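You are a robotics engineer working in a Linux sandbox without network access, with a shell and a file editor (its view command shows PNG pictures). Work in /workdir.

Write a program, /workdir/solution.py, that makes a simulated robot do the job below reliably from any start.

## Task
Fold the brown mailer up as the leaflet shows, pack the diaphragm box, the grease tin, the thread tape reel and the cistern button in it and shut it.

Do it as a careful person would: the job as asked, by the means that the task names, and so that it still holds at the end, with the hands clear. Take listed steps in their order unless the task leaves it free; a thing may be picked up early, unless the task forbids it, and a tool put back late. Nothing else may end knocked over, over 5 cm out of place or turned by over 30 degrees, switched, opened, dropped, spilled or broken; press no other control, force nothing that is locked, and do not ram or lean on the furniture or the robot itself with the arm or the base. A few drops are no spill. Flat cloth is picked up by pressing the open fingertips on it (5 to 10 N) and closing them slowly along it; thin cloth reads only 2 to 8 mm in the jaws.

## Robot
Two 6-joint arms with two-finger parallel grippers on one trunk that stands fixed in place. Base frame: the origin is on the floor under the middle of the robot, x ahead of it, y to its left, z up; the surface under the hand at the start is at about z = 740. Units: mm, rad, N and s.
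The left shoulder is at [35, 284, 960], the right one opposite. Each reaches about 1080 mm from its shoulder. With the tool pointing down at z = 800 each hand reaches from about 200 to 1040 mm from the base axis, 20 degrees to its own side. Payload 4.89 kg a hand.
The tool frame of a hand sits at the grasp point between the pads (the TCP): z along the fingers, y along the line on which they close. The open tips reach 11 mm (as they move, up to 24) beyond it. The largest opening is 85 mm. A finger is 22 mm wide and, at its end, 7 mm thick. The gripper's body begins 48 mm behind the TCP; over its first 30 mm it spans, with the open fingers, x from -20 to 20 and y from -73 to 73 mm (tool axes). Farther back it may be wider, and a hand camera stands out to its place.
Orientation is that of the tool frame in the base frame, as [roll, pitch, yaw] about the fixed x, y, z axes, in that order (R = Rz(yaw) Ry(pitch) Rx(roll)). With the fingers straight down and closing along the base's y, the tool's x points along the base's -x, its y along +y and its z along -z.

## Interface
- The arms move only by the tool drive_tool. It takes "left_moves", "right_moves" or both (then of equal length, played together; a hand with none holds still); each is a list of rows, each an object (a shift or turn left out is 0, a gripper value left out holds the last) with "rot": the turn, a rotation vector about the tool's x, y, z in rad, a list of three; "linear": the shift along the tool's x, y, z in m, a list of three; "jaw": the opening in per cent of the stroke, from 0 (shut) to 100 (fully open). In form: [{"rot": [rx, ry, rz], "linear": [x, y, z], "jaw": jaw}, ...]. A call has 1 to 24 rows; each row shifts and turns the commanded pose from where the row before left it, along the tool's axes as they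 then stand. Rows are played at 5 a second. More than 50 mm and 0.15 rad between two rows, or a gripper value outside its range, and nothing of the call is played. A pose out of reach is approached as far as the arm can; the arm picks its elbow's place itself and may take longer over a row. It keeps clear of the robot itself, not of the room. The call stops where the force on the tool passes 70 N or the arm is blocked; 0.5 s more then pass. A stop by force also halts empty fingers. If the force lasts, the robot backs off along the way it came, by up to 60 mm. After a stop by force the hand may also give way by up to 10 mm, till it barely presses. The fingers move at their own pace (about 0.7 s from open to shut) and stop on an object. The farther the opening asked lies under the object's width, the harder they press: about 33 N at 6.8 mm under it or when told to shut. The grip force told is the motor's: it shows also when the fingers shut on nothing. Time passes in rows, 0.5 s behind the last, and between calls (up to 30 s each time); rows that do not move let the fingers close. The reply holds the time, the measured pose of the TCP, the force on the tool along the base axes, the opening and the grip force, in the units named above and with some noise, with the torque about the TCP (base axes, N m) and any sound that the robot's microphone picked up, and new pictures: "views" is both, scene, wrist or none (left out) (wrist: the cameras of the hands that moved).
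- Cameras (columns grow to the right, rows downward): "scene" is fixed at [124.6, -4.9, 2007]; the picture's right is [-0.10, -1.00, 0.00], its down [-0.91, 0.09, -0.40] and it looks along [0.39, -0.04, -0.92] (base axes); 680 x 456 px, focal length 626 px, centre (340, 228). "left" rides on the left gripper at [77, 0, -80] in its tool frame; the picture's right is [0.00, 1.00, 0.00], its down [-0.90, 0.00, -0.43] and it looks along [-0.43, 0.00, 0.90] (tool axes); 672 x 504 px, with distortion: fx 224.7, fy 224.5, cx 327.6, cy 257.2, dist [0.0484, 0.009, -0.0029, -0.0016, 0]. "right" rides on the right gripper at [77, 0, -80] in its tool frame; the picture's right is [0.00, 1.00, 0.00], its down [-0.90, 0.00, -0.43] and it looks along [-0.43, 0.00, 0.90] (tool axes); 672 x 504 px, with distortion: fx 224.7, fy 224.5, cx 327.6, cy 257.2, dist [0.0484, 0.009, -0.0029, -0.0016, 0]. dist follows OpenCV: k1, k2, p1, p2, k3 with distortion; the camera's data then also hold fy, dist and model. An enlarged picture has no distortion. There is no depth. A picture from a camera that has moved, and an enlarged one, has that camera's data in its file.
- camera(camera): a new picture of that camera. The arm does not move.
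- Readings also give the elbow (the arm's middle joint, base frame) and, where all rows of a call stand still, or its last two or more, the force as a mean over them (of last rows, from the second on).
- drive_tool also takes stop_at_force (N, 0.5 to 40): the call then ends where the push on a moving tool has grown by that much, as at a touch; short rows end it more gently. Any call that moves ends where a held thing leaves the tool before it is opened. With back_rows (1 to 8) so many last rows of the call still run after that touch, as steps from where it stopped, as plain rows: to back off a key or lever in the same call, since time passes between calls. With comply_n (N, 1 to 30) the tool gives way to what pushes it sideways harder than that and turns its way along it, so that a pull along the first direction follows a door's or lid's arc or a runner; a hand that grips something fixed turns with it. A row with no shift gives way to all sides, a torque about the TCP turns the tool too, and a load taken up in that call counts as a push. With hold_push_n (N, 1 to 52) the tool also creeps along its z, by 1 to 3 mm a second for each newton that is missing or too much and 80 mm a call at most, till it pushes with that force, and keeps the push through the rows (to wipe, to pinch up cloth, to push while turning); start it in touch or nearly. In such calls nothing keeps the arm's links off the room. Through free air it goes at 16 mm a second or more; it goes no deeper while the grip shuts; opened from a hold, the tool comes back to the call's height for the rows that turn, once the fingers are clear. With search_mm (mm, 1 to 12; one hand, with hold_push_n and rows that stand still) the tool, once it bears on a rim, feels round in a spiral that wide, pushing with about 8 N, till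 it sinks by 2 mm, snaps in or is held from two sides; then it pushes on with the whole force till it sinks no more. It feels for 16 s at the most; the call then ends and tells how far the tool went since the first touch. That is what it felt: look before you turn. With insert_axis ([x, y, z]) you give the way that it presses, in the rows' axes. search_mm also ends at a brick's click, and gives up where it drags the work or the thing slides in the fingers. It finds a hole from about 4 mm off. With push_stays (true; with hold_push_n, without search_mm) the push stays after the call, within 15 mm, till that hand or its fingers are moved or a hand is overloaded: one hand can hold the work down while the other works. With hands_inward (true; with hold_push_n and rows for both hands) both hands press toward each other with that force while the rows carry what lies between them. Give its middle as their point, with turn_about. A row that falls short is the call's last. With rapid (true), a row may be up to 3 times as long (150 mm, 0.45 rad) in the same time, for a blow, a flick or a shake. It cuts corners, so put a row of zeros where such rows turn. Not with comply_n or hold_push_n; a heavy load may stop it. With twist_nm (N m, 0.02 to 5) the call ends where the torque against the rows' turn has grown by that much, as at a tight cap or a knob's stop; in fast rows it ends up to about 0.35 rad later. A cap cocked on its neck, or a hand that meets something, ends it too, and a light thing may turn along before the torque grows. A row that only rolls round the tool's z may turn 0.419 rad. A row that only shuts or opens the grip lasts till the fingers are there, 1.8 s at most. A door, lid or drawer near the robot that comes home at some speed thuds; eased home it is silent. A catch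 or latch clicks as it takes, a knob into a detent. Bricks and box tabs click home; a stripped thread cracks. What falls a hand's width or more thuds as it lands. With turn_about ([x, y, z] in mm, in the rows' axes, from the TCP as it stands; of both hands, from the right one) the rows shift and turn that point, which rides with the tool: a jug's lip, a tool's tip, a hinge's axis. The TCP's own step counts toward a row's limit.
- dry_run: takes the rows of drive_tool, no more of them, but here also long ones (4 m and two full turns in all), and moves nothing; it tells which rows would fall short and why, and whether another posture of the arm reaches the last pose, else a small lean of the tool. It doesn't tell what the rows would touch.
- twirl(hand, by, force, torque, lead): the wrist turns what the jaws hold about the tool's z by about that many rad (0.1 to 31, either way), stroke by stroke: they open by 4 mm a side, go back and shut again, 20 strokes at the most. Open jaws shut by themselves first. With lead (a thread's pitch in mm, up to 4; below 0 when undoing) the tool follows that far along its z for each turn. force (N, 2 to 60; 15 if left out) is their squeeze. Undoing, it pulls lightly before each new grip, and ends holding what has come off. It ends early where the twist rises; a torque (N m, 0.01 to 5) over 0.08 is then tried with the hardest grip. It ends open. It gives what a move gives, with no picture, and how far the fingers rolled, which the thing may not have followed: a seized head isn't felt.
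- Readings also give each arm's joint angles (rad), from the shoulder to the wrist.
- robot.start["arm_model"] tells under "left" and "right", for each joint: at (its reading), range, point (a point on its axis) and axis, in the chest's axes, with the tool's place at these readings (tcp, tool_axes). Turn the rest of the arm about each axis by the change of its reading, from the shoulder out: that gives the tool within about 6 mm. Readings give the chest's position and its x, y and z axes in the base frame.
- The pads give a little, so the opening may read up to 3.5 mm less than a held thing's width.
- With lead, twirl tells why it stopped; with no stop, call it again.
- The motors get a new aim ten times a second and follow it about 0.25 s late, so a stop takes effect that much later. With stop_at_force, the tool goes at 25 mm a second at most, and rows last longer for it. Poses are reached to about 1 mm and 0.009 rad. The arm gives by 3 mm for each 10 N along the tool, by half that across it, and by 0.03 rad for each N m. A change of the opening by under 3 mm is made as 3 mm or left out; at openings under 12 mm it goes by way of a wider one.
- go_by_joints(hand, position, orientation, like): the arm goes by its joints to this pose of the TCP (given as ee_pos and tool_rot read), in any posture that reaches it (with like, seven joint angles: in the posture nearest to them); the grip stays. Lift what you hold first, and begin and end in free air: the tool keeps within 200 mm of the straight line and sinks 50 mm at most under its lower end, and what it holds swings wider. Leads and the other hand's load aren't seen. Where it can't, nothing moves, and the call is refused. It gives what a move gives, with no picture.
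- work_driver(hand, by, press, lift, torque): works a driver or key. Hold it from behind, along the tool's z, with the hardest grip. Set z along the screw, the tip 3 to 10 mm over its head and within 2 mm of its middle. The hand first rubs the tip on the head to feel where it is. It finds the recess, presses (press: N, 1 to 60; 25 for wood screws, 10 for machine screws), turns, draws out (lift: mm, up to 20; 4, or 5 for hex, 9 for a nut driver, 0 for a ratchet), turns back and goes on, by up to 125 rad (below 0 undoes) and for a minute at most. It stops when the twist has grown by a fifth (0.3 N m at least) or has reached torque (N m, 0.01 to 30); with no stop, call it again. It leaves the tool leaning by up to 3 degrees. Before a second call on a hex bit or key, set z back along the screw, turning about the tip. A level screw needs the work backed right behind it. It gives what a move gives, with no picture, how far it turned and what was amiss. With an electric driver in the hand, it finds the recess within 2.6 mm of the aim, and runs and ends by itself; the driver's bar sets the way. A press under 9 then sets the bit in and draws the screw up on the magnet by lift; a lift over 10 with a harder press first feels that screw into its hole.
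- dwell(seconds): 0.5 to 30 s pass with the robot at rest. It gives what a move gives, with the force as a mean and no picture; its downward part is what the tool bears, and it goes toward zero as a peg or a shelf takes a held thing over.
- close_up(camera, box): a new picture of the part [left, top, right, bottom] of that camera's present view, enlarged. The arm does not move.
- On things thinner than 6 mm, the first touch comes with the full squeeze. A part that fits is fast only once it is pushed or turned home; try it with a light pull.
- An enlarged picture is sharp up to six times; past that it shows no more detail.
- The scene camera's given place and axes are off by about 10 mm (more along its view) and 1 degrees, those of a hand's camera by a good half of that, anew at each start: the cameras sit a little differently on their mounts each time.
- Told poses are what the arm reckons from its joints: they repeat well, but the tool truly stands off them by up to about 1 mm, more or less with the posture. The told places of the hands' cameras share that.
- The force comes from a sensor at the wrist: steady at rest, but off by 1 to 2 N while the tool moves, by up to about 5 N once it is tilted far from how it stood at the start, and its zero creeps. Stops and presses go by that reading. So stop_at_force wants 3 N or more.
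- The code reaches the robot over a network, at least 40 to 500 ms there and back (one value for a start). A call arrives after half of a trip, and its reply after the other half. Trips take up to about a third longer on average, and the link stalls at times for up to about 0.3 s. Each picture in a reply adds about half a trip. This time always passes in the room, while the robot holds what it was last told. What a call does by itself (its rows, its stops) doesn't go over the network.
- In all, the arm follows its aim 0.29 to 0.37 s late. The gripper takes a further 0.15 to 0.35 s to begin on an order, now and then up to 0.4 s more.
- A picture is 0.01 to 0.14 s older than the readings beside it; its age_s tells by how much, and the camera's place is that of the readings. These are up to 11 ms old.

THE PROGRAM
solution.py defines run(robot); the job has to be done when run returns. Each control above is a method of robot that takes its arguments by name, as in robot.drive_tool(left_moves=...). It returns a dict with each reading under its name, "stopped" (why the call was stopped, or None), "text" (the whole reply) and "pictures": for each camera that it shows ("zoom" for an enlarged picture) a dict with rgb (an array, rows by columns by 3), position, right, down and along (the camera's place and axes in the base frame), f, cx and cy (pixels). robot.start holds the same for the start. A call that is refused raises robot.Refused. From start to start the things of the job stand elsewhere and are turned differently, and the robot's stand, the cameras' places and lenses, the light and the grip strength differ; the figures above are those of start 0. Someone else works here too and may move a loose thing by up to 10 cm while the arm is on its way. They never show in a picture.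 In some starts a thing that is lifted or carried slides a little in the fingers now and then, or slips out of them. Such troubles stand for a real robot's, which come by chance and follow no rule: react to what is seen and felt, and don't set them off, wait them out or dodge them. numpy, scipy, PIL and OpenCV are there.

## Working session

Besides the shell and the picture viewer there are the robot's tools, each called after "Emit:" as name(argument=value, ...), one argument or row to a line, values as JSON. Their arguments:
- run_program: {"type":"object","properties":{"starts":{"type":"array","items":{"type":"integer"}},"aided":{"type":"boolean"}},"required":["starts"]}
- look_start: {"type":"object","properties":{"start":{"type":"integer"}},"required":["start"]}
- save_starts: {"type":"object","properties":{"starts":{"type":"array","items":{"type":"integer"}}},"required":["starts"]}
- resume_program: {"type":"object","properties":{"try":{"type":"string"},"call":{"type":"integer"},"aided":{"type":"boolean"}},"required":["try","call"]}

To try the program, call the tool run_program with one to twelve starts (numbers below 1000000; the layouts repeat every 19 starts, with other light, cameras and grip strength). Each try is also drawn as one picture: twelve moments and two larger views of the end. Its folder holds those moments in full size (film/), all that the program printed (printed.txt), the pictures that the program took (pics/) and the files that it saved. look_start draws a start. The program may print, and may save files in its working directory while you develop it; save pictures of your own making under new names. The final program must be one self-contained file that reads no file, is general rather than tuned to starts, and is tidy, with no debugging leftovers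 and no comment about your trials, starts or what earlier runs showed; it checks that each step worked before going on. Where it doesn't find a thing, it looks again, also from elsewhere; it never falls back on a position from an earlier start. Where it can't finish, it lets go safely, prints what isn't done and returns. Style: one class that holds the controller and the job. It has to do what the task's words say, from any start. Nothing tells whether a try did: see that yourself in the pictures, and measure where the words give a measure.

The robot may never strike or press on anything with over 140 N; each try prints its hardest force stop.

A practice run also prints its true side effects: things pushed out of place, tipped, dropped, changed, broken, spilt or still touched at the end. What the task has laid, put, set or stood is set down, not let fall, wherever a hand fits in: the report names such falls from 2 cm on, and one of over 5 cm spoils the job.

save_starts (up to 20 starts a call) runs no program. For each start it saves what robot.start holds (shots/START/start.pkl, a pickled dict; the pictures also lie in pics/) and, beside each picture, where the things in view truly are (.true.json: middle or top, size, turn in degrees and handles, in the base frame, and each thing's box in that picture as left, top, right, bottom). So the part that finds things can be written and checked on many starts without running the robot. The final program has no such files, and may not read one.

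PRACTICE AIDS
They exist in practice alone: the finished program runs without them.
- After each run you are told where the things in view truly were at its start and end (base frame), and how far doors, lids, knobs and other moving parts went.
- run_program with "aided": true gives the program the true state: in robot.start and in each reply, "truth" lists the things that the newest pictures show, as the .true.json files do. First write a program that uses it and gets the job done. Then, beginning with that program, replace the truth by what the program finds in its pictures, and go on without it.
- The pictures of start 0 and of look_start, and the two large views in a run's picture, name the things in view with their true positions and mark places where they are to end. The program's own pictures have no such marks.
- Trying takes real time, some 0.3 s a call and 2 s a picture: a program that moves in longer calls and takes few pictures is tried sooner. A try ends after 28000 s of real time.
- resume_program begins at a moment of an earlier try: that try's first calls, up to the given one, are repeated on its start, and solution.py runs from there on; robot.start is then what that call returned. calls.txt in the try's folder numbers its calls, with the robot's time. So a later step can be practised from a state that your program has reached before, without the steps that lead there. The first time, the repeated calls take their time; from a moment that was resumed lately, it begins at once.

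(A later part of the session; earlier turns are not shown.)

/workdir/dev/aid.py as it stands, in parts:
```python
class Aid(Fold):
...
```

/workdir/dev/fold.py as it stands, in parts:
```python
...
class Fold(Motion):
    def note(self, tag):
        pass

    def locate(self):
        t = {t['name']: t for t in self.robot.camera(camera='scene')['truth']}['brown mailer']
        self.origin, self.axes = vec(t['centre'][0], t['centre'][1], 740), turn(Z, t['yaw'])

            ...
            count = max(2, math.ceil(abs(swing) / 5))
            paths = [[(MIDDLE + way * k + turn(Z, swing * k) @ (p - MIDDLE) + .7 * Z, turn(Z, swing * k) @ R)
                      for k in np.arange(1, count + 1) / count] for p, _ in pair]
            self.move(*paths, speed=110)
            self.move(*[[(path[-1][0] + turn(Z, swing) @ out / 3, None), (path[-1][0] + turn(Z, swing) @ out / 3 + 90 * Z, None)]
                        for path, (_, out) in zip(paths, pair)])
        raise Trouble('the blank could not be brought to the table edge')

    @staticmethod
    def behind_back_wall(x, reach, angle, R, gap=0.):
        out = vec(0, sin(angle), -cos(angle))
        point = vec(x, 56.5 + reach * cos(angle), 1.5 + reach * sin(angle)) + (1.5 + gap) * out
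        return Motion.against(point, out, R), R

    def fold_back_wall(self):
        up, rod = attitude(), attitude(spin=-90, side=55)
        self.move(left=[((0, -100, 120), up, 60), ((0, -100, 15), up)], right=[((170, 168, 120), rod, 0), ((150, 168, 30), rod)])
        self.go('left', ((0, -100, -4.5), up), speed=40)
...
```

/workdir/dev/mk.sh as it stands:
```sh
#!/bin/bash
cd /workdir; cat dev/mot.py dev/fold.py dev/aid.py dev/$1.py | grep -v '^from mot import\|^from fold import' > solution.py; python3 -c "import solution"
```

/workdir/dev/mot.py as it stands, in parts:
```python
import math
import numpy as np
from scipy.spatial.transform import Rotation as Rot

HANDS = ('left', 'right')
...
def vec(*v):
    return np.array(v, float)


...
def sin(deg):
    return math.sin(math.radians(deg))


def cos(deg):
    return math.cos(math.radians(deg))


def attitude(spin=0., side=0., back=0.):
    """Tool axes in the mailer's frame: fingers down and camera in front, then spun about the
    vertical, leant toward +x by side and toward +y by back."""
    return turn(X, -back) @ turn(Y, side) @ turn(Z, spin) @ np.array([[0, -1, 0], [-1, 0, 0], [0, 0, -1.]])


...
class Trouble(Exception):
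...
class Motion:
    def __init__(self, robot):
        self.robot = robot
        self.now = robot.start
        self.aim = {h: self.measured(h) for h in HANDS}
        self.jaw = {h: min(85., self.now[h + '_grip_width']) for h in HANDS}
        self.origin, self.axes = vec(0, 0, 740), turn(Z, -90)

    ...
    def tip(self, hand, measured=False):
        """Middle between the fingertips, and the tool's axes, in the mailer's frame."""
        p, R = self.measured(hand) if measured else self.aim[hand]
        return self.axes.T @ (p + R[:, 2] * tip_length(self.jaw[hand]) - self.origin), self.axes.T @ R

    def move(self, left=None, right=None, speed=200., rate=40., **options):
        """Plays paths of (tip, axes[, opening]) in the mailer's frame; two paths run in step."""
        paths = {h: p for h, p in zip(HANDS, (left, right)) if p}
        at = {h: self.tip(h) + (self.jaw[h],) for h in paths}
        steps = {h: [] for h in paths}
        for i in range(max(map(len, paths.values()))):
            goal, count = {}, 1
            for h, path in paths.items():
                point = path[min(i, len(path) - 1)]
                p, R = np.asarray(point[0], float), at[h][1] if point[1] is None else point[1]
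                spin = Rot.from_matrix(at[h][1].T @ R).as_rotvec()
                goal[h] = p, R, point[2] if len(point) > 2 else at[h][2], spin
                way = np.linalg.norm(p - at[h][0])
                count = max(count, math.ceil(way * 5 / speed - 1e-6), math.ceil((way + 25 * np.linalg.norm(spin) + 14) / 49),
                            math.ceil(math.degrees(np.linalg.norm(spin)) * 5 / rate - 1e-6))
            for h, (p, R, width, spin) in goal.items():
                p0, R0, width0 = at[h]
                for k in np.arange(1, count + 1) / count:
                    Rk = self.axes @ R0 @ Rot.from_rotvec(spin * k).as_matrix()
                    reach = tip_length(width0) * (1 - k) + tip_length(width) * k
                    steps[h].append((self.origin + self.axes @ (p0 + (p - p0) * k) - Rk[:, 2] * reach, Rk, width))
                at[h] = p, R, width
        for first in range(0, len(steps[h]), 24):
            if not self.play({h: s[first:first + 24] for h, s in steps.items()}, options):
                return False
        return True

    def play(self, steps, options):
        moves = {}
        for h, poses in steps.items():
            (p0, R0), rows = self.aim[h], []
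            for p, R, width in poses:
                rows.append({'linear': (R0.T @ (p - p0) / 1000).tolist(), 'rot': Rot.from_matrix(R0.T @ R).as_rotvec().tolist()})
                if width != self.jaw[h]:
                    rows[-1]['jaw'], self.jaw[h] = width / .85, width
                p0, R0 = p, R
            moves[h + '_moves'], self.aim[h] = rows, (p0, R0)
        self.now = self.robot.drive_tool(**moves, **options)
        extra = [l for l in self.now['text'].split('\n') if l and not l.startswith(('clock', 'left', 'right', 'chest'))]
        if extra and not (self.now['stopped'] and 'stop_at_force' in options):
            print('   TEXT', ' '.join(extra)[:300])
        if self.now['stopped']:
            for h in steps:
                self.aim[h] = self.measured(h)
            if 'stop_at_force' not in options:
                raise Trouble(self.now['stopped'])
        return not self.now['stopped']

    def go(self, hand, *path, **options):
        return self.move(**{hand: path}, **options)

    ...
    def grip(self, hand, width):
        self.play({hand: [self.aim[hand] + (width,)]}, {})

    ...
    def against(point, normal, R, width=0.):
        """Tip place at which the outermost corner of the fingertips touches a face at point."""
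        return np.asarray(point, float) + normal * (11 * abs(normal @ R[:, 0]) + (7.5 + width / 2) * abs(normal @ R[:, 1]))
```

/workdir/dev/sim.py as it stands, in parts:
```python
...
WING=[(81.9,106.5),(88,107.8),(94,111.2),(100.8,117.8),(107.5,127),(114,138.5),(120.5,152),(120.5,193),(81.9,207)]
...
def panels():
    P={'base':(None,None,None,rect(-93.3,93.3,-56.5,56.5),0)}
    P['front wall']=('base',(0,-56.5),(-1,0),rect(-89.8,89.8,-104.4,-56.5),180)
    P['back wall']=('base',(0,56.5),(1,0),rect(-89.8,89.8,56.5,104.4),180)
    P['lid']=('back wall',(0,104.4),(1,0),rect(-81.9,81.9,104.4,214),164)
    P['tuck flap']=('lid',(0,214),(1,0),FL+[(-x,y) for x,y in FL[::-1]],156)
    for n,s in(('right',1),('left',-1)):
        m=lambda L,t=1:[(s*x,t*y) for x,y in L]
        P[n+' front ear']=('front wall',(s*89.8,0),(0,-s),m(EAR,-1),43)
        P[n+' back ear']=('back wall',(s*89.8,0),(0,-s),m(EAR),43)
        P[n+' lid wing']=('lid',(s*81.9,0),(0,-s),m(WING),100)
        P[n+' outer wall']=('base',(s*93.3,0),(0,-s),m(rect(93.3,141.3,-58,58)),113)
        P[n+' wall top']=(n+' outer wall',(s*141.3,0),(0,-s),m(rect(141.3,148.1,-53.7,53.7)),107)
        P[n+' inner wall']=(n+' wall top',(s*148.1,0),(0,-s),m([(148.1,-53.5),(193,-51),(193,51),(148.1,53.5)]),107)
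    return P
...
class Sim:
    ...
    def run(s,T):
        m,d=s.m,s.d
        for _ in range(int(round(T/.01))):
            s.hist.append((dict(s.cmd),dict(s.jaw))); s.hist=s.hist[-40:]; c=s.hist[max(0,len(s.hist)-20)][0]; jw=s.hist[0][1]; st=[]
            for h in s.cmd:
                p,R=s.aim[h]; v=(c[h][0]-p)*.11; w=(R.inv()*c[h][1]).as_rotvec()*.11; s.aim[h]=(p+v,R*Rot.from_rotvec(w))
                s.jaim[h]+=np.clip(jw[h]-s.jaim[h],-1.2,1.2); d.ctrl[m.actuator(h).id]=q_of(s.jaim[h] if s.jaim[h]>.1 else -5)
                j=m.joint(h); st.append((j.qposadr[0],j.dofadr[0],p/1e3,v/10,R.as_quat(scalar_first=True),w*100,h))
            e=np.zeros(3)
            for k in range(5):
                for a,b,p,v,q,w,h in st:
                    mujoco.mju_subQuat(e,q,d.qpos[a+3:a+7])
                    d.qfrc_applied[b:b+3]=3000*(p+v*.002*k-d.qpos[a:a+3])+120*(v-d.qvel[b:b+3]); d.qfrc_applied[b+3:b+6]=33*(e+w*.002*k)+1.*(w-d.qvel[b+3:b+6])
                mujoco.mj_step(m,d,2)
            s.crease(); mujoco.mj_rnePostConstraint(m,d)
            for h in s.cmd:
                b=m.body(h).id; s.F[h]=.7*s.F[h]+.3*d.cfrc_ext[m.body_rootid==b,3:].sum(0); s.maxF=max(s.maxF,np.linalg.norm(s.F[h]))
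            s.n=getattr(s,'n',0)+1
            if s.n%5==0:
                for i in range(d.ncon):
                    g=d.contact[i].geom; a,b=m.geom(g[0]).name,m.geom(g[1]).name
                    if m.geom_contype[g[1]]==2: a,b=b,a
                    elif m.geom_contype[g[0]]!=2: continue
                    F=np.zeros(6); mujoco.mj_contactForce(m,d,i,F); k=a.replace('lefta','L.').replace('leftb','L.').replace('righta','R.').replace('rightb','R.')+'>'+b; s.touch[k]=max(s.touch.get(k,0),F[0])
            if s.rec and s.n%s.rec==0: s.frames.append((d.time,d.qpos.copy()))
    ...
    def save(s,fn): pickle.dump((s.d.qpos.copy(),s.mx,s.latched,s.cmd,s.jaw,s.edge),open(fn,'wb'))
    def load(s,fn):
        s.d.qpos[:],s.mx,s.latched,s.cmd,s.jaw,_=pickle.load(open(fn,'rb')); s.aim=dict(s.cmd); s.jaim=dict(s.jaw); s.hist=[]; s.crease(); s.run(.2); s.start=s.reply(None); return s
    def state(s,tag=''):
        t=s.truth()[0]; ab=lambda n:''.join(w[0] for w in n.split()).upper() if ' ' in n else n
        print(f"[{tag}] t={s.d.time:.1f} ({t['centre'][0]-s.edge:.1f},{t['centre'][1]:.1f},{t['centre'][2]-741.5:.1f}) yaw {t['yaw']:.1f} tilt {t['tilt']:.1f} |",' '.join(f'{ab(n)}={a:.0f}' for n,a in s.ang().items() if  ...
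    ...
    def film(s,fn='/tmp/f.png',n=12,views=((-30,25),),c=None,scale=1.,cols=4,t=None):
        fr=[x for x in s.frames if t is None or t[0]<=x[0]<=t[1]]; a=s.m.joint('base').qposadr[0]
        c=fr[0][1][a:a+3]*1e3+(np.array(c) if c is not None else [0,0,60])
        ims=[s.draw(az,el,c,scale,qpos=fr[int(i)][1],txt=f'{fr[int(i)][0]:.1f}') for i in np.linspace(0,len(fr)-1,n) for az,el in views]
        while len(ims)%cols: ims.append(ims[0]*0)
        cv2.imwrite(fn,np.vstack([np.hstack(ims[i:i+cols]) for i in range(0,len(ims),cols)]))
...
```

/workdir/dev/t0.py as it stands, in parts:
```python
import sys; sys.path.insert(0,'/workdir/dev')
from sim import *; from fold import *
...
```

```bash
cd /workdir
python3 - <<'EOF'
s=open('dev/sim.py').read().replace("m(WING),100)","m(WING),70)"); open('dev/sim.py','w').write(s)
s=open('dev/mot.py').read()
s=s.replace("import math\n","import math\nimport re\n")
old=s[s.index("        for first in range(0, len(steps[h]), 24):"):s.index("    def play(")]
s=s.replace(old,'''        done = 0
        while done < len(steps[h]):
            stopped = self.play({h: s[done:done + 24] for h, s in steps.items()}, options)
            if not stopped:
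                done += 24
            elif 'left the tool' in stopped and not self.carrying:
                done += max(0, int(re.search(r'row (\\d+)', stopped).group(1)) - 1) if 'row' in stopped else 0
            elif 'stop_at_force' in options:
                return False
            else:
                raise Trouble(stopped)
        return True

''')
s=s.replace('''            if 'stop_at_force' not in options:
                raise Trouble(self.now['stopped'])
        return not self.now['stopped']''','''        return self.now['stopped']''')
s=s.replace("self.now = robot.start\n","self.now = robot.start\n        self.carrying = False\n")
s=s.replace("math.ceil((way + 25 * np.linalg.norm(spin) + 14) / 49)","math.ceil((way + 25 * np.linalg.norm(spin)) / 36)")
open('dev/mot.py','w').write(s)
s=open('dev/fold.py').read()
i=s.index('    @staticmethod\n    def behind')
s=s[:i]+'''    def pin(self, hand, x, y, R, depth=7.):
        self.go(hand, (self.against((x, y, 3 - depth), Z, R), R), speed=50)

    def behind_lid(self, angle, x=None, reach=None, gap=0.):
        """Fingertip behind the back wall or the lid when that stands at angle."""
        R = attitude(-90, np.interp(angle, (50, 100), (55, 20)), np.interp(angle, (25, 80, 95, 140), (0, 36, 36, 0)))
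        x = np.interp(angle, (20, 70, 100, 115), (104, 92, 40, 20)) if x is None else x
        reach = np.interp(angle, (70, 100, 140, 165), (112, 100, 100, 38)) if reach is None else reach
        out = vec(0, sin(angle), -cos(angle))
        point = vec(x, 56.5 + reach * cos(angle), 1.5 + reach * sin(angle)) + (1.5 + gap) * out
        return self.against(point, out, R), R

    def fold_back_wall(self):
        up, rod = attitude(), attitude(-90, 55)
        self.move(left=[((0, -100, 120), up, 60), ((0, -100, 12), up)], right=[((170, 168, 120), rod, 0), ((155, 168, 30), rod)])
        self.go('left', ((0, -100, -7), up), speed=40)
        self.note('seesaw')
        self.go('right', ((145, 168, 13), rod), ((106, 168, 13), rod), speed=100)
        self.go('left', ((0, -100, 3), up), speed=15)
        leant = attitude(back=-18)
        self.go('left', ((0, -100, 25), up), ((15, -12, 35), leant, 75))
        self.pin('left', 15, -12, leant, 9)
        self.note('pinned')
        self.go('right', *[self.behind_lid(a) for a in range(10, 111, 10)], speed=100)
        self.note('110')
        self.go('right', *[self.behind_lid(a) for a in range(100, 39, -10)], speed=100)
        self.note('back')
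        flank = attitude(-90, -18)
        self.go('left', ((15, -20, 40), leant), ((-172, -10, 50), flank), ((-172, 0, 15), flank), rate=42)
        self.pin('left', -172, 0, flank, 12)
        self.note('pin 2')
        self.go('right', *[self.behind_lid(a) for a in range(50, 141, 10)], speed=100)
        self.note('140')
        self.go('right', *[self.behind_lid(a) for a in (150, 158, 165)], speed=80)
        self.note('165')
        self.go('right', self.behind_lid(172, gap=-6), speed=30)
        self.note('pressed')
        self.go('right', *[self.behind_lid(a, reach=45) for a in range(160, 89, -10)], self.behind_lid(90, reach=50, gap=25), speed=80)
        self.move(left=[((-172, 0, 120), flank, 0)], right=[((120, 140, 110), self.tip('right')[1]), ((210, 120, 150), attitude(-45, 20))])
        self.note('release')

    def before_front_wall(self, angle, gap=0., x=45.):
        """Fingertip under or before the front wall when that stands at angle."""
        lean = np.interp(angle, (60, 110), (30, 0))
        R = attitude(0, 18, -lean)
        along, out = vec(0, -cos(angle), sin(angle)), vec(0, -sin(angle), -cos(angle))
        hinge = vec(x, -56.5, 1.5)
        if angle < 90 - lean:
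            face, down = vec(0, cos(lean), sin(lean)), vec(0, sin(lean), -cos(lean))
            return hinge + 48 * along + 1.5 * out + 14 * down - (11 + gap) * face, R
        return self.against(hinge + np.interp(angle, (100, 160), (34, 38)) * along + (1.5 + gap) * out, out, R), R

    def fold_front_wall(self):
        post = attitude(0, -18, -4)
        start, R = self.before_front_wall(0, 2)
        self.move(left=[((-90, -15, 120), post, 0), ((-30, 5, 20), post)],
                  right=[((200, -40, 150), attitude(0, 18)), (start + (20, -25, 100), attitude(0, 18, -15))])
        self.pin('left', -30, 5, post, 10)
        self.go('right', (start + (0, -16, 20), R), (start + (0, -10, -10), R), (start + (0, 0, -8), R), speed=120)
        self.note('under')
        self.go('right', *[self.before_front_wall(a) for a in range(0, 61, 10)], speed=50)
        self.note('60')
        self.go('right', *[self.before_front_wall(a) for a in range(70, 161, 10)], speed=60)
        self.note('160')
        self.go('right', self.before_front_wall(172, -6), speed=30)
        self.note('pressed')
        self.go('right', *[self.before_front_wall(a) for a in range(160, 79, -20)], self.before_front_wall(80, 15), speed=80)
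        self.note('release')

    def outside_ear(self, side, end, angle, gap=0.):
        """Fingertip outside an ear (side: +1 right, end: +1 back) when that is turned in by angle."""
        R = attitude(0, side * 40, np.interp(angle, (10, 70), (0, -24)) if end > 0 else 0)
        along, out = vec(side * cos(angle), -end * sin(angle), 0), vec(side * sin(angle), end * cos(angle), 0)
        return self.against(vec(side * 89.8, end * 56.5, 17) + np.interp(angle, (0, 90), (30, 34)) * along + (1.5 + gap) * out, out, R), R

    def fold_ears(self, side):
        work, other = HANDS[::-side]
        post = attitude(0, -side * 18, -4)
        start, R = self.outside_ear(side, -1, 0, 12)
        self.move(**{other: [((-side * 60, -10, 110), post, 0), ((-side * 25, 5, 20), post)], work: [(start + (side * 30, -10, 90), R, 0), (start, R)]})
        self.pin(other, -side * 25, 5, post, 8)
        self.go(work, *[self.outside_ear(side, -1, a) for a in range(0, 151, 15)], speed=60)
        self.note('front ear')
        start, R = self.outside_ear(side, 1, 0, 14)
        self.go(work, *[self.outside_ear(side, -1, a) for a in (130, 110, 90)], ((side * 135, -10, 22), R), ((side * 170, 30, 22), R),
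                ((side * 170, start[1], 22), R), (start, R), speed=120)
        self.go(work, *[self.outside_ear(side, 1, a) for a in range(0, 151, 15)], speed=60)
        self.note('back ear')
        self.go(work, *[self.outside_ear(side, 1, a) for a in (130, 110, 90)], ((side * 140, 0, 30), None), ((side * 160, -10, 110), attitude(0, side * 25)), speed=120)
        self.note('ears')

    def pull_tray(self, hand, way):
        up = attitude(back=-5)
        self.go(hand, ((0, -15, 90), up, 70), ((0, -25, 7), up))
        self.go(hand, ((0, -44 - way, 7), up), ((0, -35 - way, 7), up), speed=50)
        self.go(hand, ((0, -30 - way, 90), up))
        self.origin = self.origin - way * self.axes[:, 1]

    def fork(self, side, point, lean, y, width=40.):
        """Open gripper leant outward whose inner fingertip is at point (x, z)."""
        R = attitude(0, side * lean, np.interp(y, (-46, 0), (-10, 0)))
        reach = width / 2 + 3.75
        return vec(side * (point[0] + reach * cos(lean)), y, point[1] - reach * sin(lean)), R, width

    def roll_side(self, side):
        work, other = HANDS[::-side]
        post = attitude(0, -side * 24, -4)
        self.move(**{other: [((-side * 60, -10, 110), post, 0), ((-side * 25, 15, 20), post)],
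                     work: [self.fork(side, (215, 110), 40, -46), self.fork(side, (215, 20), 58, -48)]})
        self.pin(other, -side * 25, 15, post, 10)
        self.go(work, self.fork(side, (210, -20), 58, -48), self.fork(side, (173, -20), 58, -48), speed=100)
        self.note('under')
        path = []
        for a in range(0, 91, 10):
            reach, off = 80, np.interp(a, (0, 30, 90), (16, 6, 3))
            path.append(self.fork(side, (93.3 + reach * cos(a) + off * sin(a), 1.5 + reach * sin(a) - off * cos(a)), 58, np.interp(a, (35, 80), (-46, 0))))
        self.go(work, *path, speed=80)
        self.note('upright')
        self.go(work, self.fork(side, (84, 82), 58, 0), self.fork(side, (70, 78), 50, 0), self.fork(side, (61, 68), 35, 0), self.fork(side, (57, 56), 22, 0), speed=50)
        self.note('level')
        self.go(work, self.fork(side, (56, 44), 10, 0), self.fork(side, (56, 32), 0, 0), self.fork(side, (57, 14), 0, 0), speed=50)
        self.note('down')
        up = attitude()
        for width, x in ((28, 85), (16, 89)):
            self.go(work, ((side * x, 0, 12), up), ((side * x, 0, 11), up, width))
            self.note(width)
        self.go(work, ((side * 90, 0, 10), up))
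        self.grip(work, 0)
        self.note('pinched')
        self.grip(work, 30)
        self.move(**{work: [((side * 90, 0, 80), up), ((side * 130, -10, 110), attitude(0, side * 15))], other: [((-side * 25, 15, 30), post), ((-side * 60, -10, 110), post)]})
        self.note('side')
'''
open('dev/fold.py','w').write(s)
EOF
cat > dev/t1.py <<'EOF'
import sys; sys.path.insert(0,'/workdir/dev')
from sim import *; from fold import *
ST={'B':lambda j:j.fold_back_wall(),'F':lambda j:j.fold_front_wall(),'E':lambda j:(j.fold_ears(1),j.locate(),j.fold_ears(-1)),
 'P':lambda j:(j.go('left',((-200,0,150),None)),j.pull_tray('right',40)),'R':lambda j:j.roll_side(1),'L':lambda j:j.roll_side(-1)}
O=''.join(ST); todo=sys.argv[1]
s=Sim(); 
if todo[0]!='B': s.load(f'/tmp/st_{O[O.index(todo[0])-1]}.pkl')
s.rec=10
j=Fold(s); j.note=s.state
try:
    for k in todo: j.locate(); s.frames=[]; print('==',k); ST[k](j); s.save(f'/tmp/st_{k}.pkl')
except Trouble as e: print('TROUBLE',e); s.state()
s.film(**{**dict(n=12,views=((-25,20),),scale=.8,c=[0,0,60]),**eval('dict('+(sys.argv[2] if len(sys.argv)>2 else '')+')')})
EOF
python3 dev/t1.py BFEPRL | cut -c1-260
```

```text
== B
[seesaw] t=5.3 (54.4,0.0,13.4) yaw -90.0 tilt 13.8 | FW=-3 | F [0.2 0.  1.2] [0. 0. 0.] | L.pad>front_wall:0
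[pinned] t=10.7 (55.9,0.3,-0.1) yaw -89.8 tilt 0.1 | BW=10 lid=5 RLW=14 | F [ 1.4  0.2 24.9] [ 0.1 -0.6 -1.2] | L.pad>front_wall:0 R.pad>right_lid_wing:2 L.pad>base:6
[110] t=14.9 (55.4,0.8,-0.1) yaw -89.6 tilt 0.1 | BW=101 lid=13 RLW=13 | F [-0.5  0.4 24.8] [ 1.6 -0.8  0.6] | L.pad>base:6 R.pad>right_lid_wing:3 R.fol2>right_lid_wing:2 R.pad>lid:3
[back] t=18.3 (55.3,0.7,-0.1) yaw -89.6 tilt 0.0 | BW=49 lid=4 RLW=13 | F [-0.2  0.  24.8] [ 0.  0. -0.] | L.pad>base:6 R.pad>lid:2 R.pad>right_lid_wing:3 R.fol2>right_lid_wing:0
[pin 2] t=23.1 (55.3,0.7,0.0) yaw -89.6 tilt 0.0 | BW=49 lid=4 RLW=13 | F [ 0.  -0.3 31.5] [ 0.  0. -0.] | L.pad>base:6 L.pad>left_inner_wall:8
[140] t=27.1 (51.4,0.9,-0.0) yaw -90.8 tilt 0.0 | BW=130 lid=13 RLW=13 | F [-0.   0.3 31.5] [ 1.  -0.   1.5] | L.pad>left_inner_wall:8 R.fol2>right_lid_wing:0 R.pad>right_lid_wing:1 R.pad>lid:3
[165] t=28.9 (51.9,0.8,-0.1) yaw -90.7 tilt 0.0 | BW=151 lid=17 RBE=-16 RLW=13 LBE=-16 | F [ 0.1  0.2 31.6] [ 1.8 -0.1 20.8] | R.pad>lid:16 L.pad>left_inner_wall:8 R.pad>back_wall:19
[pressed] t=29.9 (51.6,0.8,-0.1) yaw -90.8 tilt 0.0 | BW=165 lid=16 RBE=-30 RLW=13 LBE=-30 | F [-0.1  0.2 31.6] [ 4.7 -0.1 26.3] | R.pad>back_wall:27 L.pad>left_inner_wall:8
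[release] t=36.1 (44.2,1.2,-0.0) yaw -92.9 tilt 0.0 | BW=87 lid=16 RLW=13 | F [-0.  0.  0.] [ 0.  0. -0.] | R.pad>back_wall:27 L.pad>left_inner_wall:8
== F
[under] t=43.3 (44.2,1.1,-0.1) yaw -92.9 tilt 0.0 | BW=85 lid=16 RLW=13 | F [-0.   0.  25.4] [ 0.  0. -0.] | L.ody>tuck_flap:0 L.pad>base:25
[60] t=45.3 (44.6,1.1,-0.1) yaw -92.8 tilt 0.0 | FW=58 BW=85 lid=16 RLW=13 | F [ 0.4  0.  25.4] [-3.4 -0.  -1.7] | L.pad>base:25 R.pad>front_wall:1
[160] t=47.9 (47.1,1.0,-0.2) yaw -91.8 tilt 0.0 | FW=150 BW=86 lid=16 RFE=-13 RLW=13 LFE=-13 | F [ 1.8 -0.2 25.3] [-9.6  0.3 11.8] | L.pad>base:25 R.pad>front_wall:15
[pressed] t=49.1 (47.7,1.0,-0.2) yaw -91.6 tilt 0.0 | FW=168 BW=86 lid=16 RFE=-30 RLW=13 LFE=-30 | F [ 1.  -0.1 25.2] [-5.1  0.1 20.4] | L.pad>base:25 R.pad>front_wall:21
[release] t=51.5 (48.0,1.0,-0.1) yaw -91.4 tilt 0.0 | FW=88 BW=86 lid=16 RLW=13 | F [ 0.1  0.  25.4] [-0. -0.  0.] | L.pad>base:25 R.pad>front_wall:21
== E
[front ear] t=57.7 (69.6,-1.3,-0.1) yaw -81.7 tilt 0.0 | FW=124 BW=82 lid=23 RLW=13 | F [ 2.   1.8 19.8] [-1.2 -1.   1.1] | L.pad>base:25 L.ody>tuck_flap:8 R.pad>right_front_ear:6 R.pad>front_wall:6 L.link>front_wall:4
[back ear] t=64.3 (73.3,-0.5,-0.1) yaw -78.9 tilt 0.0 | FW=88 BW=82 lid=24 RFE=2 RLW=13 | F [-0.1  0.  19.8] [ 0. -0.  0.] | L.pad>base:20 L.link>front_wall:4 R.pad>front_wall:7 L.ody>tuck_flap:0 R.pad>right_front_ear:5 R.link>right_front_ear:1
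[ears] t=66.9 (73.3,-0.6,-0.1) yaw -78.9 tilt 0.0 | FW=88 BW=82 lid=24 RFE=2 RLW=13 | F [-0.1  0.  19.8] [ 0.  0. -0.] | L.pad>base:20 L.ody>tuck_flap:0 R.link>right_front_ear:1 R.pad>right_front_ear:1
[front ear] t=73.3 (138.0,49.8,-0.0) yaw -82.9 tilt 0.1 | BW=63 lid=96 TF=3 RFE=2 RLW=13 | F [ 0. -0. -0.] [-3.1 -1.2 19.7] | L.pad>base:20 L.ody>tuck_flap:0 R.link>tuck_flap:0 rightpalm>tuck_flap:6 R.pad>front_wall:17 R.coup>tuck_flap:4
[back ear] t=79.9 (151.0,43.0,-0.0) yaw -89.1 tilt 0.1 | BW=71 lid=86 TF=16 RFE=2 RLW=13 LLW=23 | F [-0.  0.  0.] [-2.5 -2.6 19.5] | R.pad>front_wall:20 rightpalm>tuck_flap:15 R.coup>tuck_flap:5 L.fol>left_lid_wing:9 L.coup>left_lid_wing:14 R.link>tuck_flap:10
[ears] t=82.5 (151.6,43.7,-0.0) yaw -88.9 tilt 0.1 | BW=71 lid=86 TF=16 RFE=2 RLW=13 LLW=23 | F [-0.  0.  0.] [-2.4 -1.7 19.5] | R.pad>front_wall:18 rightpalm>tuck_flap:3 R.link>tuck_flap:2 R.coup>tuck_flap:3
== P
== R
TROUBLE force passed 70 N
[] t=94.1 (384.5,159.3,-0.0) yaw -78.2 tilt 0.0 | FW=91 BW=107 lid=70 TF=11 RFE=2 RLW=13 LLW=15 | F [-1.   2.6 17.7] [-1.8  2.9  6.9] | R.pad>front_wall:90 rightpalm>tuck_flap:4 R.link>tuck_flap:5 R.coup>tuck_flap:3 R.pad>right_front_ear:2 L.pad>tuck_flap:1 L.
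```

```bash
cd /workdir; sed -i 's/np.interp(angle, (70, 100, 140, 165), (112, 100, 100, 38))/np.interp(angle, (70, 100, 120, 140), (112, 100, 95, 37))/' dev/fold.py; python3 dev/t1.py BF | cut -c1-200 | grep -v "seesaw\|pin"; head -12 runs/017_start18/calls.txt | cut -c1-100
cat > dev/e9.py <<'EOF'
def run(robot):
    j = Aid(robot)
    try:
        j.locate()
        j.fold_back_wall()
        j.locate(); j.fold_front_wall()
    except Trouble as e:
        print('TROUBLE', e); j.note('x')
EOF
dev/mk.sh e9
```

```text
== B
[110] t=14.9 (55.4,0.8,-0.1) yaw -89.6 tilt 0.0 | BW=101 lid=13 RLW=13 | F [-0.5  0.4 24.8] [ 1.6 -0.9  0.8] | L.pad>base:6 R.pad>right_lid_wing:3 R.fol2>right_lid_wing:2 R.pad>lid:3
[back] t=18.3 (55.3,0.7,-0.1) yaw -89.6 tilt 0.0 | BW=49 lid=4 RLW=13 | F [-0.2  0.  24.8] [ 0.  0. -0.] | L.pad>base:6 R.pad>lid:3 R.pad>right_lid_wing:3 R.fol2>right_lid_wing:0
[140] t=27.5 (51.6,0.9,-0.0) yaw -90.8 tilt 0.0 | BW=129 lid=5 RLW=13 | F [-0.1  0.3 31.6] [ 2.3 -0.1  5. ] | L.pad>left_inner_wall:8 R.fol2>right_lid_wing:0 R.pad>right_lid_wing:1 R.pad>lid:4 R.pad>b
[165] t=28.7 (49.9,1.0,-0.1) yaw -91.3 tilt 0.0 | BW=148 lid=5 RBE=-13 RLW=13 LBE=-13 | F [-0.2  0.3 31.6] [ 8.5 -0.2 18.3] | R.pad>back_wall:20 L.pad>left_inner_wall:8
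[pressed] t=29.7 (49.1,1.0,-0.1) yaw -91.5 tilt 0.0 | BW=162 lid=5 RBE=-27 RLW=13 LBE=-27 | F [-0.2  0.3 31.6] [ 7.  -0.1 27.9] | R.pad>back_wall:29 L.pad>left_inner_wall:8
[release] t=35.9 (40.3,1.6,-0.0) yaw -94.1 tilt 0.0 | BW=85 lid=4 RLW=13 | F [-0.  0.  0.] [ 0.  0. -0.] | R.pad>back_wall:29 L.pad>left_inner_wall:8 R.coup>lid:0
== F
[under] t=43.1 (40.3,1.6,-0.1) yaw -94.1 tilt 0.0 | BW=85 lid=4 RLW=13 | F [ 0.   0.  25.4] [ 0.  0. -0.] | L.pad>base:25
[60] t=45.1 (40.7,1.6,-0.1) yaw -94.0 tilt 0.0 | FW=58 BW=85 lid=4 RLW=13 | F [ 0.5 -0.  25.4] [-3.4  0.  -1.7] | L.pad>base:25 R.pad>front_wall:1
[160] t=47.7 (43.2,1.4,-0.2) yaw -92.8 tilt 0.0 | FW=150 BW=85 lid=4 RFE=-13 RLW=13 LFE=-13 | F [ 1.8 -0.2 25.3] [-9.5  0.4 11.8] | L.pad>base:25 R.pad>front_wall:15
[pressed] t=48.9 (43.8,1.4,-0.2) yaw -92.6 tilt 0.1 | FW=168 BW=85 lid=4 RFE=-30 RLW=13 LFE=-30 | F [ 1.  -0.1 25.2] [-5.1  0.2 20.5] | L.pad>base:25 R.pad>front_wall:21
[release] t=51.3 (44.2,1.4,-0.1) yaw -92.5 tilt 0.0 | FW=88 BW=85 lid=4 RLW=13 | F [ 0.1  0.  25.4] [-0. -0.  0.] | L.pad>base:25 R.pad>front_wall:21
1 0.1 s camera
2 2.9 s drive_tool
3 4.7 s drive_tool
4 6.7 s drive_tool
5 8.3 s drive_tool
6 8.3 s camera
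7 12.3 s drive_tool
8 13.7 s drive_tool
9 13.8 s close_up
10 15.2 s drive_tool
11 16.5 s drive_tool
12 16.6 s close_up
```

Emit:
resume_program(
  try="017_start18",
  call=6,
  aided=true,
)

```text
start 18: the program ran to its end; ended at 68 s after 40 calls; force stops 0; side effects: kit box is still touched; picture: runs/019_start18/film.png
truly, at the start (base frame, mm): brown mailer middle [656.0, 37.0, 741.0], turned -76.0 degrees; diaphragm box middle [865.0, 408.0, 749.0], turned -35.0 degrees; brown mailer inside top [660.0, 38.0, 743.0], turned -76.0 degrees; grease tin middle [636.0, 511.0, 749.0], turned -24.0 degrees; thread tape reel middle [636.0, -249.0, 748.0], turned 114.0 degrees; cistern button middle [795.0, -183.0, 749.0], turned -34.0 degrees; brown mailer right inner wall middle [696.0, -130.0, 741.0], turned to 0.0 degrees (shut 90.0, open 0.0); brown mailer right wall top middle [690.0, -104.0, 741.0], turned to 0.0 degrees (shut 90.0, open 0.0); brown mailer right outer wall middle [684.0, -77.0, 741.0], turned to -0.0 degrees (shut 90.0, open 0.0); brown mailer right front ear middle [606.0, -93.0, 741.0], turned to -0.0 degrees (shut 90.0, open 0.0); brown mailer right back ear middle [760.0, -56.0, 741.0], turned to 0.0 degrees (shut 90.0, open 0.0); brown mailer left inner wall middle [615.0, 204.0, 741.0], turned to 0.0 degrees (shut 90.0, open 0.0); brown mailer front wall middle [578.0, 18.0, 741.0], turned to 0.0 degrees (shut 90.0, open 0.0); brown mailer left wall top middle [621.0, 177.0, 741.0], turned to 0.0 degrees (shut 90.0, open 0.0); brown mailer right lid wing middle [836.0, -21.0, 741.0], turned to 0.0 degrees (shut 90.0, open 0.0); brown mailer back wall middle [734.0, 56.0, 741.0], turned to -0.0 degrees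 (shut 90.0, open 0.0)
truly, at the end (base frame, mm): brown mailer middle [578.0, 43.0, 741.0], turned -85.0 degrees; diaphragm box middle [865.0, 408.0, 749.0], turned -35.0 degrees; brown mailer inside top [582.0, 43.0, 743.0], turned -85.0 degrees; grease tin middle [636.0, 511.0, 749.0], turned -24.0 degrees; thread tape reel middle [636.0, -249.0, 748.0], turned 114.0 degrees; cistern button middle [795.0, -183.0, 749.0], turned -34.0 degrees; brown mailer front wall middle [519.0, 38.0, 765.0], turned to 82.3 degrees (shut 90.0, open 0.0); brown mailer back wall middle [641.0, 48.0, 765.0], turned to 75.7 degrees (shut 90.0, open 0.0); brown mailer right front ear middle [514.0, -72.0, 762.0], turned to -35.9 degrees (shut 90.0, open 0.0); brown mailer left outer wall middle [569.0, 160.0, 742.0], turned to 0.2 degrees (shut 90.0, open 0.0); brown mailer left back ear middle [635.0, 162.0, 763.0], turned to -9.5 degrees (shut 90.0, open 0.0); brown mailer left front ear middle [496.0, 146.0, 762.0], turned to -35.9 degrees (shut 90.0, open 0.0); brown mailer left wall top middle [567.0, 187.0, 742.0], turned to -0.3 degrees (shut 90.0, open 0.0); brown mailer lid middle [660.0, 50.0, 841.0], turned to 0.4 degrees (shut 90.0, open 0.0); brown mailer left lid wing middle [652.0, 149.0, 843.0], turned to 0.0 degrees (shut 90.0, open 0.0); brown mailer left inner wall middle [564.0, 214.0, 742.0], turned to 0.2 degrees (shut 90.0, open 0.0)
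truly, parts that move: brown mailer right inner wall turns from 90 (shut) to 0 (open) degrees: 0 at the start, 0 to 0 on the way, 0 at the end; brown mailer right wall top turns from 90 (shut) to 0 (open) degrees: 0 at the start, 0 to 0 on the way, -0 at the end; brown mailer right outer wall turns from 90 (shut) to 0 (open) degrees: -0 at the start, -0 to 0.5 on the way, 0.4 at the end; brown mailer right front ear turns from 90 (shut) to 0 (open) degrees: -0 at the start, -75 to -0 on the way, -35.9 at the end; brown mailer right back ear turns from 90 (shut) to 0 (open) degrees: 0 at the start, -21.8 to 0 on the way, -9.5 at the end; brown mailer left inner wall turns from 90 (shut) to 0 (open) degrees: 0 at the start, 0 to 0.4 on the way, 0.2 at the end; brown mailer front wall turns from 90 (shut) to 0 (open) degrees: 0 at the start, -2.9 to 160.3 on the way, 82.3 at the end; brown mailer left wall top turns from 90 (shut) to 0 (open) degrees: 0 at the start, -0.3 to 0 on the way, -0.3 at the end
[seesaw] t=14 (54,42,754) -90 13 | FW=-3 | -0,0,2 0,-2,1
[pinned] t=20 (56,42,741) -90 0 | BW=11 lid=6 RLW=12 | -1,1,17 1,-1,-0
[110] t=24 (56,43,741) -90 0 | BW=106 lid=6 RLW=14 | -2,0,18 1,1,1
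[back] t=28 (56,43,741) -90 0 | BW=49 RLW=14 | -2,0,18 1,-2,1
   TEXT stopped in row 3 (left hand): the held thing left the tool; the commanded pose is now the measured one
[pin 2] t=35 (55,43,742) -90 0 | BW=48 RLW=14 | 1,-2,24 0,-2,1
[140] t=40 (55,43,741) -90 0 | BW=134 RLW=14 | 1,-2,25 1,0,3
[165] t=41 (54,43,741) -90 0 | BW=142 LBE=-9 RBE=-9 RLW=14 | 1,-2,25 1,10,20
[pressed] t=42 (54,43,741) -90 0 | BW=148 LBE=-22 RBE=-22 RLW=14 | 1,-2,24 3,6,37
   TEXT stopped in row 3 (left hand): the held thing left the tool; the commanded pose is now the measured one
[release] t=50 (49,43,741) -91 0 | LBE=-10 RBE=-10 RLW=14 | 0,-0,1 0,-1,-0
[under] t=58 (49,43,741) -91 0 | BW=79 LBE=-10 | -1,-4,19 1,-1,0
[60] t=60 (52,43,741) -90 0 | BW=78 FW=52 LBE=-10 | -0,2,17 2,-7,-1
[160] t=63 (58,43,741) -85 0 | BW=76 FW=141 LBE=-10 LFE=-11 RFE=-11 | -0,4,16 -1,-10,8
[pressed] t=65 (58,43,741) -85 0 | BW=76 FW=160 LBE=-10 LFE=-75 RFE=-75 | -0,6,15 -2,-8,19
[release] t=67 (58,43,741) -85 0 | BW=76 FW=82 LBE=-10 LFE=-36 RFE=-36 | -0,4,17 1,-0,0
```

```bash
cd /workdir
python3 - <<'EOF'
s=open('dev/sim.py').read().replace("=3000*(p+v","=2200*(p+v").replace("+120*(v-d","+105*(v-d"); open('dev/sim.py','w').write(s)
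s=open('dev/fold.py').read()
def rep(a,b):
    global s
    assert a in s,a; s=s.replace(a,b)
rep("self.pin('left', 15, -12, leant, 9)","self.pin('left', 15, -12, leant, 10)")
rep("self.pin('left', -172, 0, flank, 12)","self.pin('left', -172, 0, flank, 16)")
rep("""        self.note('140')
        self.go('right', *[self.behind_lid(a) for a in (150, 158, 165)], speed=80)
        self.note('165')
        self.go('right', self.behind_lid(172, gap=-6), speed=30)
        self.note('pressed')
        self.go('right', *[self.behind_lid(a, reach=45) for a in range(160, 89, -10)], self.behind_lid(90, reach=50, gap=25), speed=80)
        self.move(left=[((-172, 0, 120), flank, 0)], right=[((120, 140, 110), self.tip('right')[1]), ((210, 120, 150), attitude(-45, 20))])
""","""        self.note('140')
        self.go('right', self.behind_lid(140, gap=-8), speed=30)
        self.note('pressed')
        self.go('right', *[self.behind_lid(a) for a in range(140, 59, -10)], ((150, 135, 100), attitude(-90, 45, 15)), ((210, 110, 130), attitude(-45, 30)), speed=130)
        self.note('back')
        self.go('left', ((-172, 0, 30), flank), ((-172, -10, 120), flank, 0))
""")
rep("self.pin('left', -30, 5, post, 10)","self.pin('left', -25, 0, post, 17)")
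rep("((-30, 5, 20), post)]","((-25, 0, 20), post)]")
rep("for a in range(70, 161, 10)], speed=60)\n        self.note('160')\n        self.go('right', self.before_front_wall(172, -6), speed=30)","for a in range(70, 141, 10)], speed=60)\n        self.note('140')\n        self.go('right', self.before_front_wall(140, -8), speed=30)")
rep("for a in range(160, 79, -20)], self.before_front_wall(80, 15), speed=80)","for a in range(140, 69, -10)], self.before_front_wall(70, 15), speed=80)")
rep("x=45.","x=40.")
open('dev/fold.py','w').write(s)
EOF
python3 dev/t1.py BFE "views=((-25,35),),n=16,scale=.75" | cut -c1-260
```

```text
== B
[seesaw] t=5.3 (54.5,0.0,13.0) yaw -90.0 tilt 13.4 | FW=-3 | F [0.1 0.  1.3] [0. 0. 0.] | L.pad>front_wall:0
[pinned] t=10.7 (55.9,0.3,-0.1) yaw -89.8 tilt 0.0 | BW=10 lid=5 RLW=14 | F [ 1.2  0.1 20.7] [ 0.1 -0.5 -1.2] | L.pad>front_wall:0 R.pad>right_lid_wing:2 L.pad>base:5
[110] t=14.9 (55.4,0.8,-0.1) yaw -89.6 tilt 0.0 | BW=101 lid=13 RLW=13 | F [-0.3  0.4 20.7] [ 1.6 -0.9  0.8] | L.pad>base:5 R.pad>right_lid_wing:3 R.fol2>right_lid_wing:2 R.pad>lid:3
[back] t=18.3 (55.3,0.7,-0.1) yaw -89.6 tilt 0.0 | BW=49 lid=3 RLW=13 | F [-0.2  0.  20.7] [ 0.  0. -0.] | L.pad>base:5 R.pad>lid:2 R.pad>right_lid_wing:1 R.fol2>right_lid_wing:0
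[pin 2] t=23.1 (55.2,0.7,0.0) yaw -89.6 tilt 0.0 | BW=49 lid=3 RLW=13 | F [ 0.  -0.2 31.8] [ 0.  0. -0.] | L.pad>base:5 L.pad>left_inner_wall:8
[140] t=27.5 (51.6,0.9,-0.0) yaw -90.8 tilt 0.0 | BW=128 lid=4 RLW=13 | F [-0.1  0.3 31.9] [ 2.3 -0.1  4.8] | L.pad>left_inner_wall:8 R.fol2>right_lid_wing:0 R.pad>right_lid_wing:1 R.pad>lid:4 R.pad>back_wall:5
[pressed] t=28.5 (50.9,0.9,-0.0) yaw -91.0 tilt 0.0 | BW=138 lid=5 RBE=-4 RLW=13 LBE=-4 | F [-0.1  0.3 31.9] [ 3.8 -0.1  7.1] | R.pad>back_wall:8 L.pad>left_inner_wall:8
[back] t=34.7 (44.3,1.0,0.0) yaw -93.0 tilt 0.0 | BW=70 lid=4 RLW=13 | F [ 0.   0.2 31.9] [ 0.  0. -0.] | R.pad>back_wall:8 L.pad>left_inner_wall:8 R.pad>lid:3 R.coup>tuck_flap:0
[release] t=36.3 (44.3,0.9,-0.0) yaw -93.0 tilt 0.0 | BW=70 lid=4 RLW=13 | F [-0.  0.  0.] [ 0.  0. -0.] | L.pad>left_inner_wall:8
== F
[under] t=43.7 (44.2,0.9,-0.1) yaw -93.0 tilt 0.1 | BW=70 lid=4 RLW=13 | F [ 0.   0.1 33.7] [ 0.  0. -0.] | L.pad>base:34
[60] t=45.7 (44.6,0.9,-0.1) yaw -92.9 tilt 0.0 | FW=57 BW=70 lid=4 RLW=13 | F [ 0.4 -0.  33.7] [-3.5  0.  -1.6] | L.pad>base:34 R.pad>front_wall:1
[140] t=47.9 (45.5,0.9,-0.1) yaw -92.6 tilt 0.0 | FW=134 BW=70 lid=4 RFE=-2 RLW=13 LFE=-2 | F [ 0.8 -0.1 33.7] [-4.9  0.2  2.3] | L.pad>base:34 R.pad>front_wall:5
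[pressed] t=48.9 (45.9,0.8,-0.2) yaw -92.5 tilt 0.1 | FW=142 BW=70 lid=4 RFE=-6 RLW=13 LFE=-6 | F [ 0.8 -0.1 33.7] [-5.7  0.2  7.2] | L.pad>base:34 R.pad>front_wall:9
[release] t=51.3 (46.2,0.8,-0.1) yaw -92.4 tilt 0.1 | FW=74 BW=70 lid=4 RLW=13 | F [ 0.2 -0.  33.7] [-0. -0.  0.] | L.pad>base:34 R.pad>front_wall:9
== E
[front ear] t=57.5 (46.0,2.7,-0.1) yaw -92.4 tilt 0.0 | FW=72 BW=70 lid=4 RFE=138 RLW=13 | F [ 0.   0.2 14.7] [ 0.5 -1.3  0.3] | L.pad>base:34 R.pad>right_front_ear:2
[back ear] t=64.1 (45.8,3.0,-0.1) yaw -92.5 tilt 0.0 | FW=74 BW=68 lid=4 RFE=72 RBE=137 RLW=13 | F [-0.   0.2 14.7] [-0.5 -1.2  0.2] | L.pad>base:15 R.pad>right_front_ear:1 R.pad>right_back_ear:2
[ears] t=66.7 (45.9,3.0,-0.1) yaw -92.4 tilt 0.0 | FW=74 BW=70 lid=4 RFE=72 RBE=71 RLW=13 | F [ 0.   0.  14.7] [ 0. -0. -0.] | L.pad>base:15 R.pad>right_back_ear:1
[front ear] t=73.1 (43.7,6.6,-0.1) yaw -92.6 tilt 0.0 | FW=71 BW=70 lid=4 RFE=72 RBE=71 RLW=13 LFE=141 | F [0.6 1.  0.2] [ 0.  -0.2 14.7] | L.pad>base:15 L.pad>left_front_ear:2 R.pad>base:15
[back ear] t=79.7 (43.5,6.3,-0.1) yaw -92.5 tilt 0.0 | FW=74 BW=66 lid=4 RFE=72 RBE=71 RLW=13 LFE=74 LBE=143 | F [-0.5  1.1  0.2] [-0.  -0.2 14.7] | R.pad>base:15 L.pad>left_front_ear:1 L.pad>left_back_ear:2
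[ears] t=82.3 (43.5,6.3,-0.1) yaw -92.5 tilt 0.0 | FW=74 BW=70 lid=4 RFE=72 RBE=71 RLW=13 LFE=74 LBE=75 | F [ 0.  0. -0.] [ 0.  -0.  14.7] | R.pad>base:15 L.pad>left_back_ear:1
```

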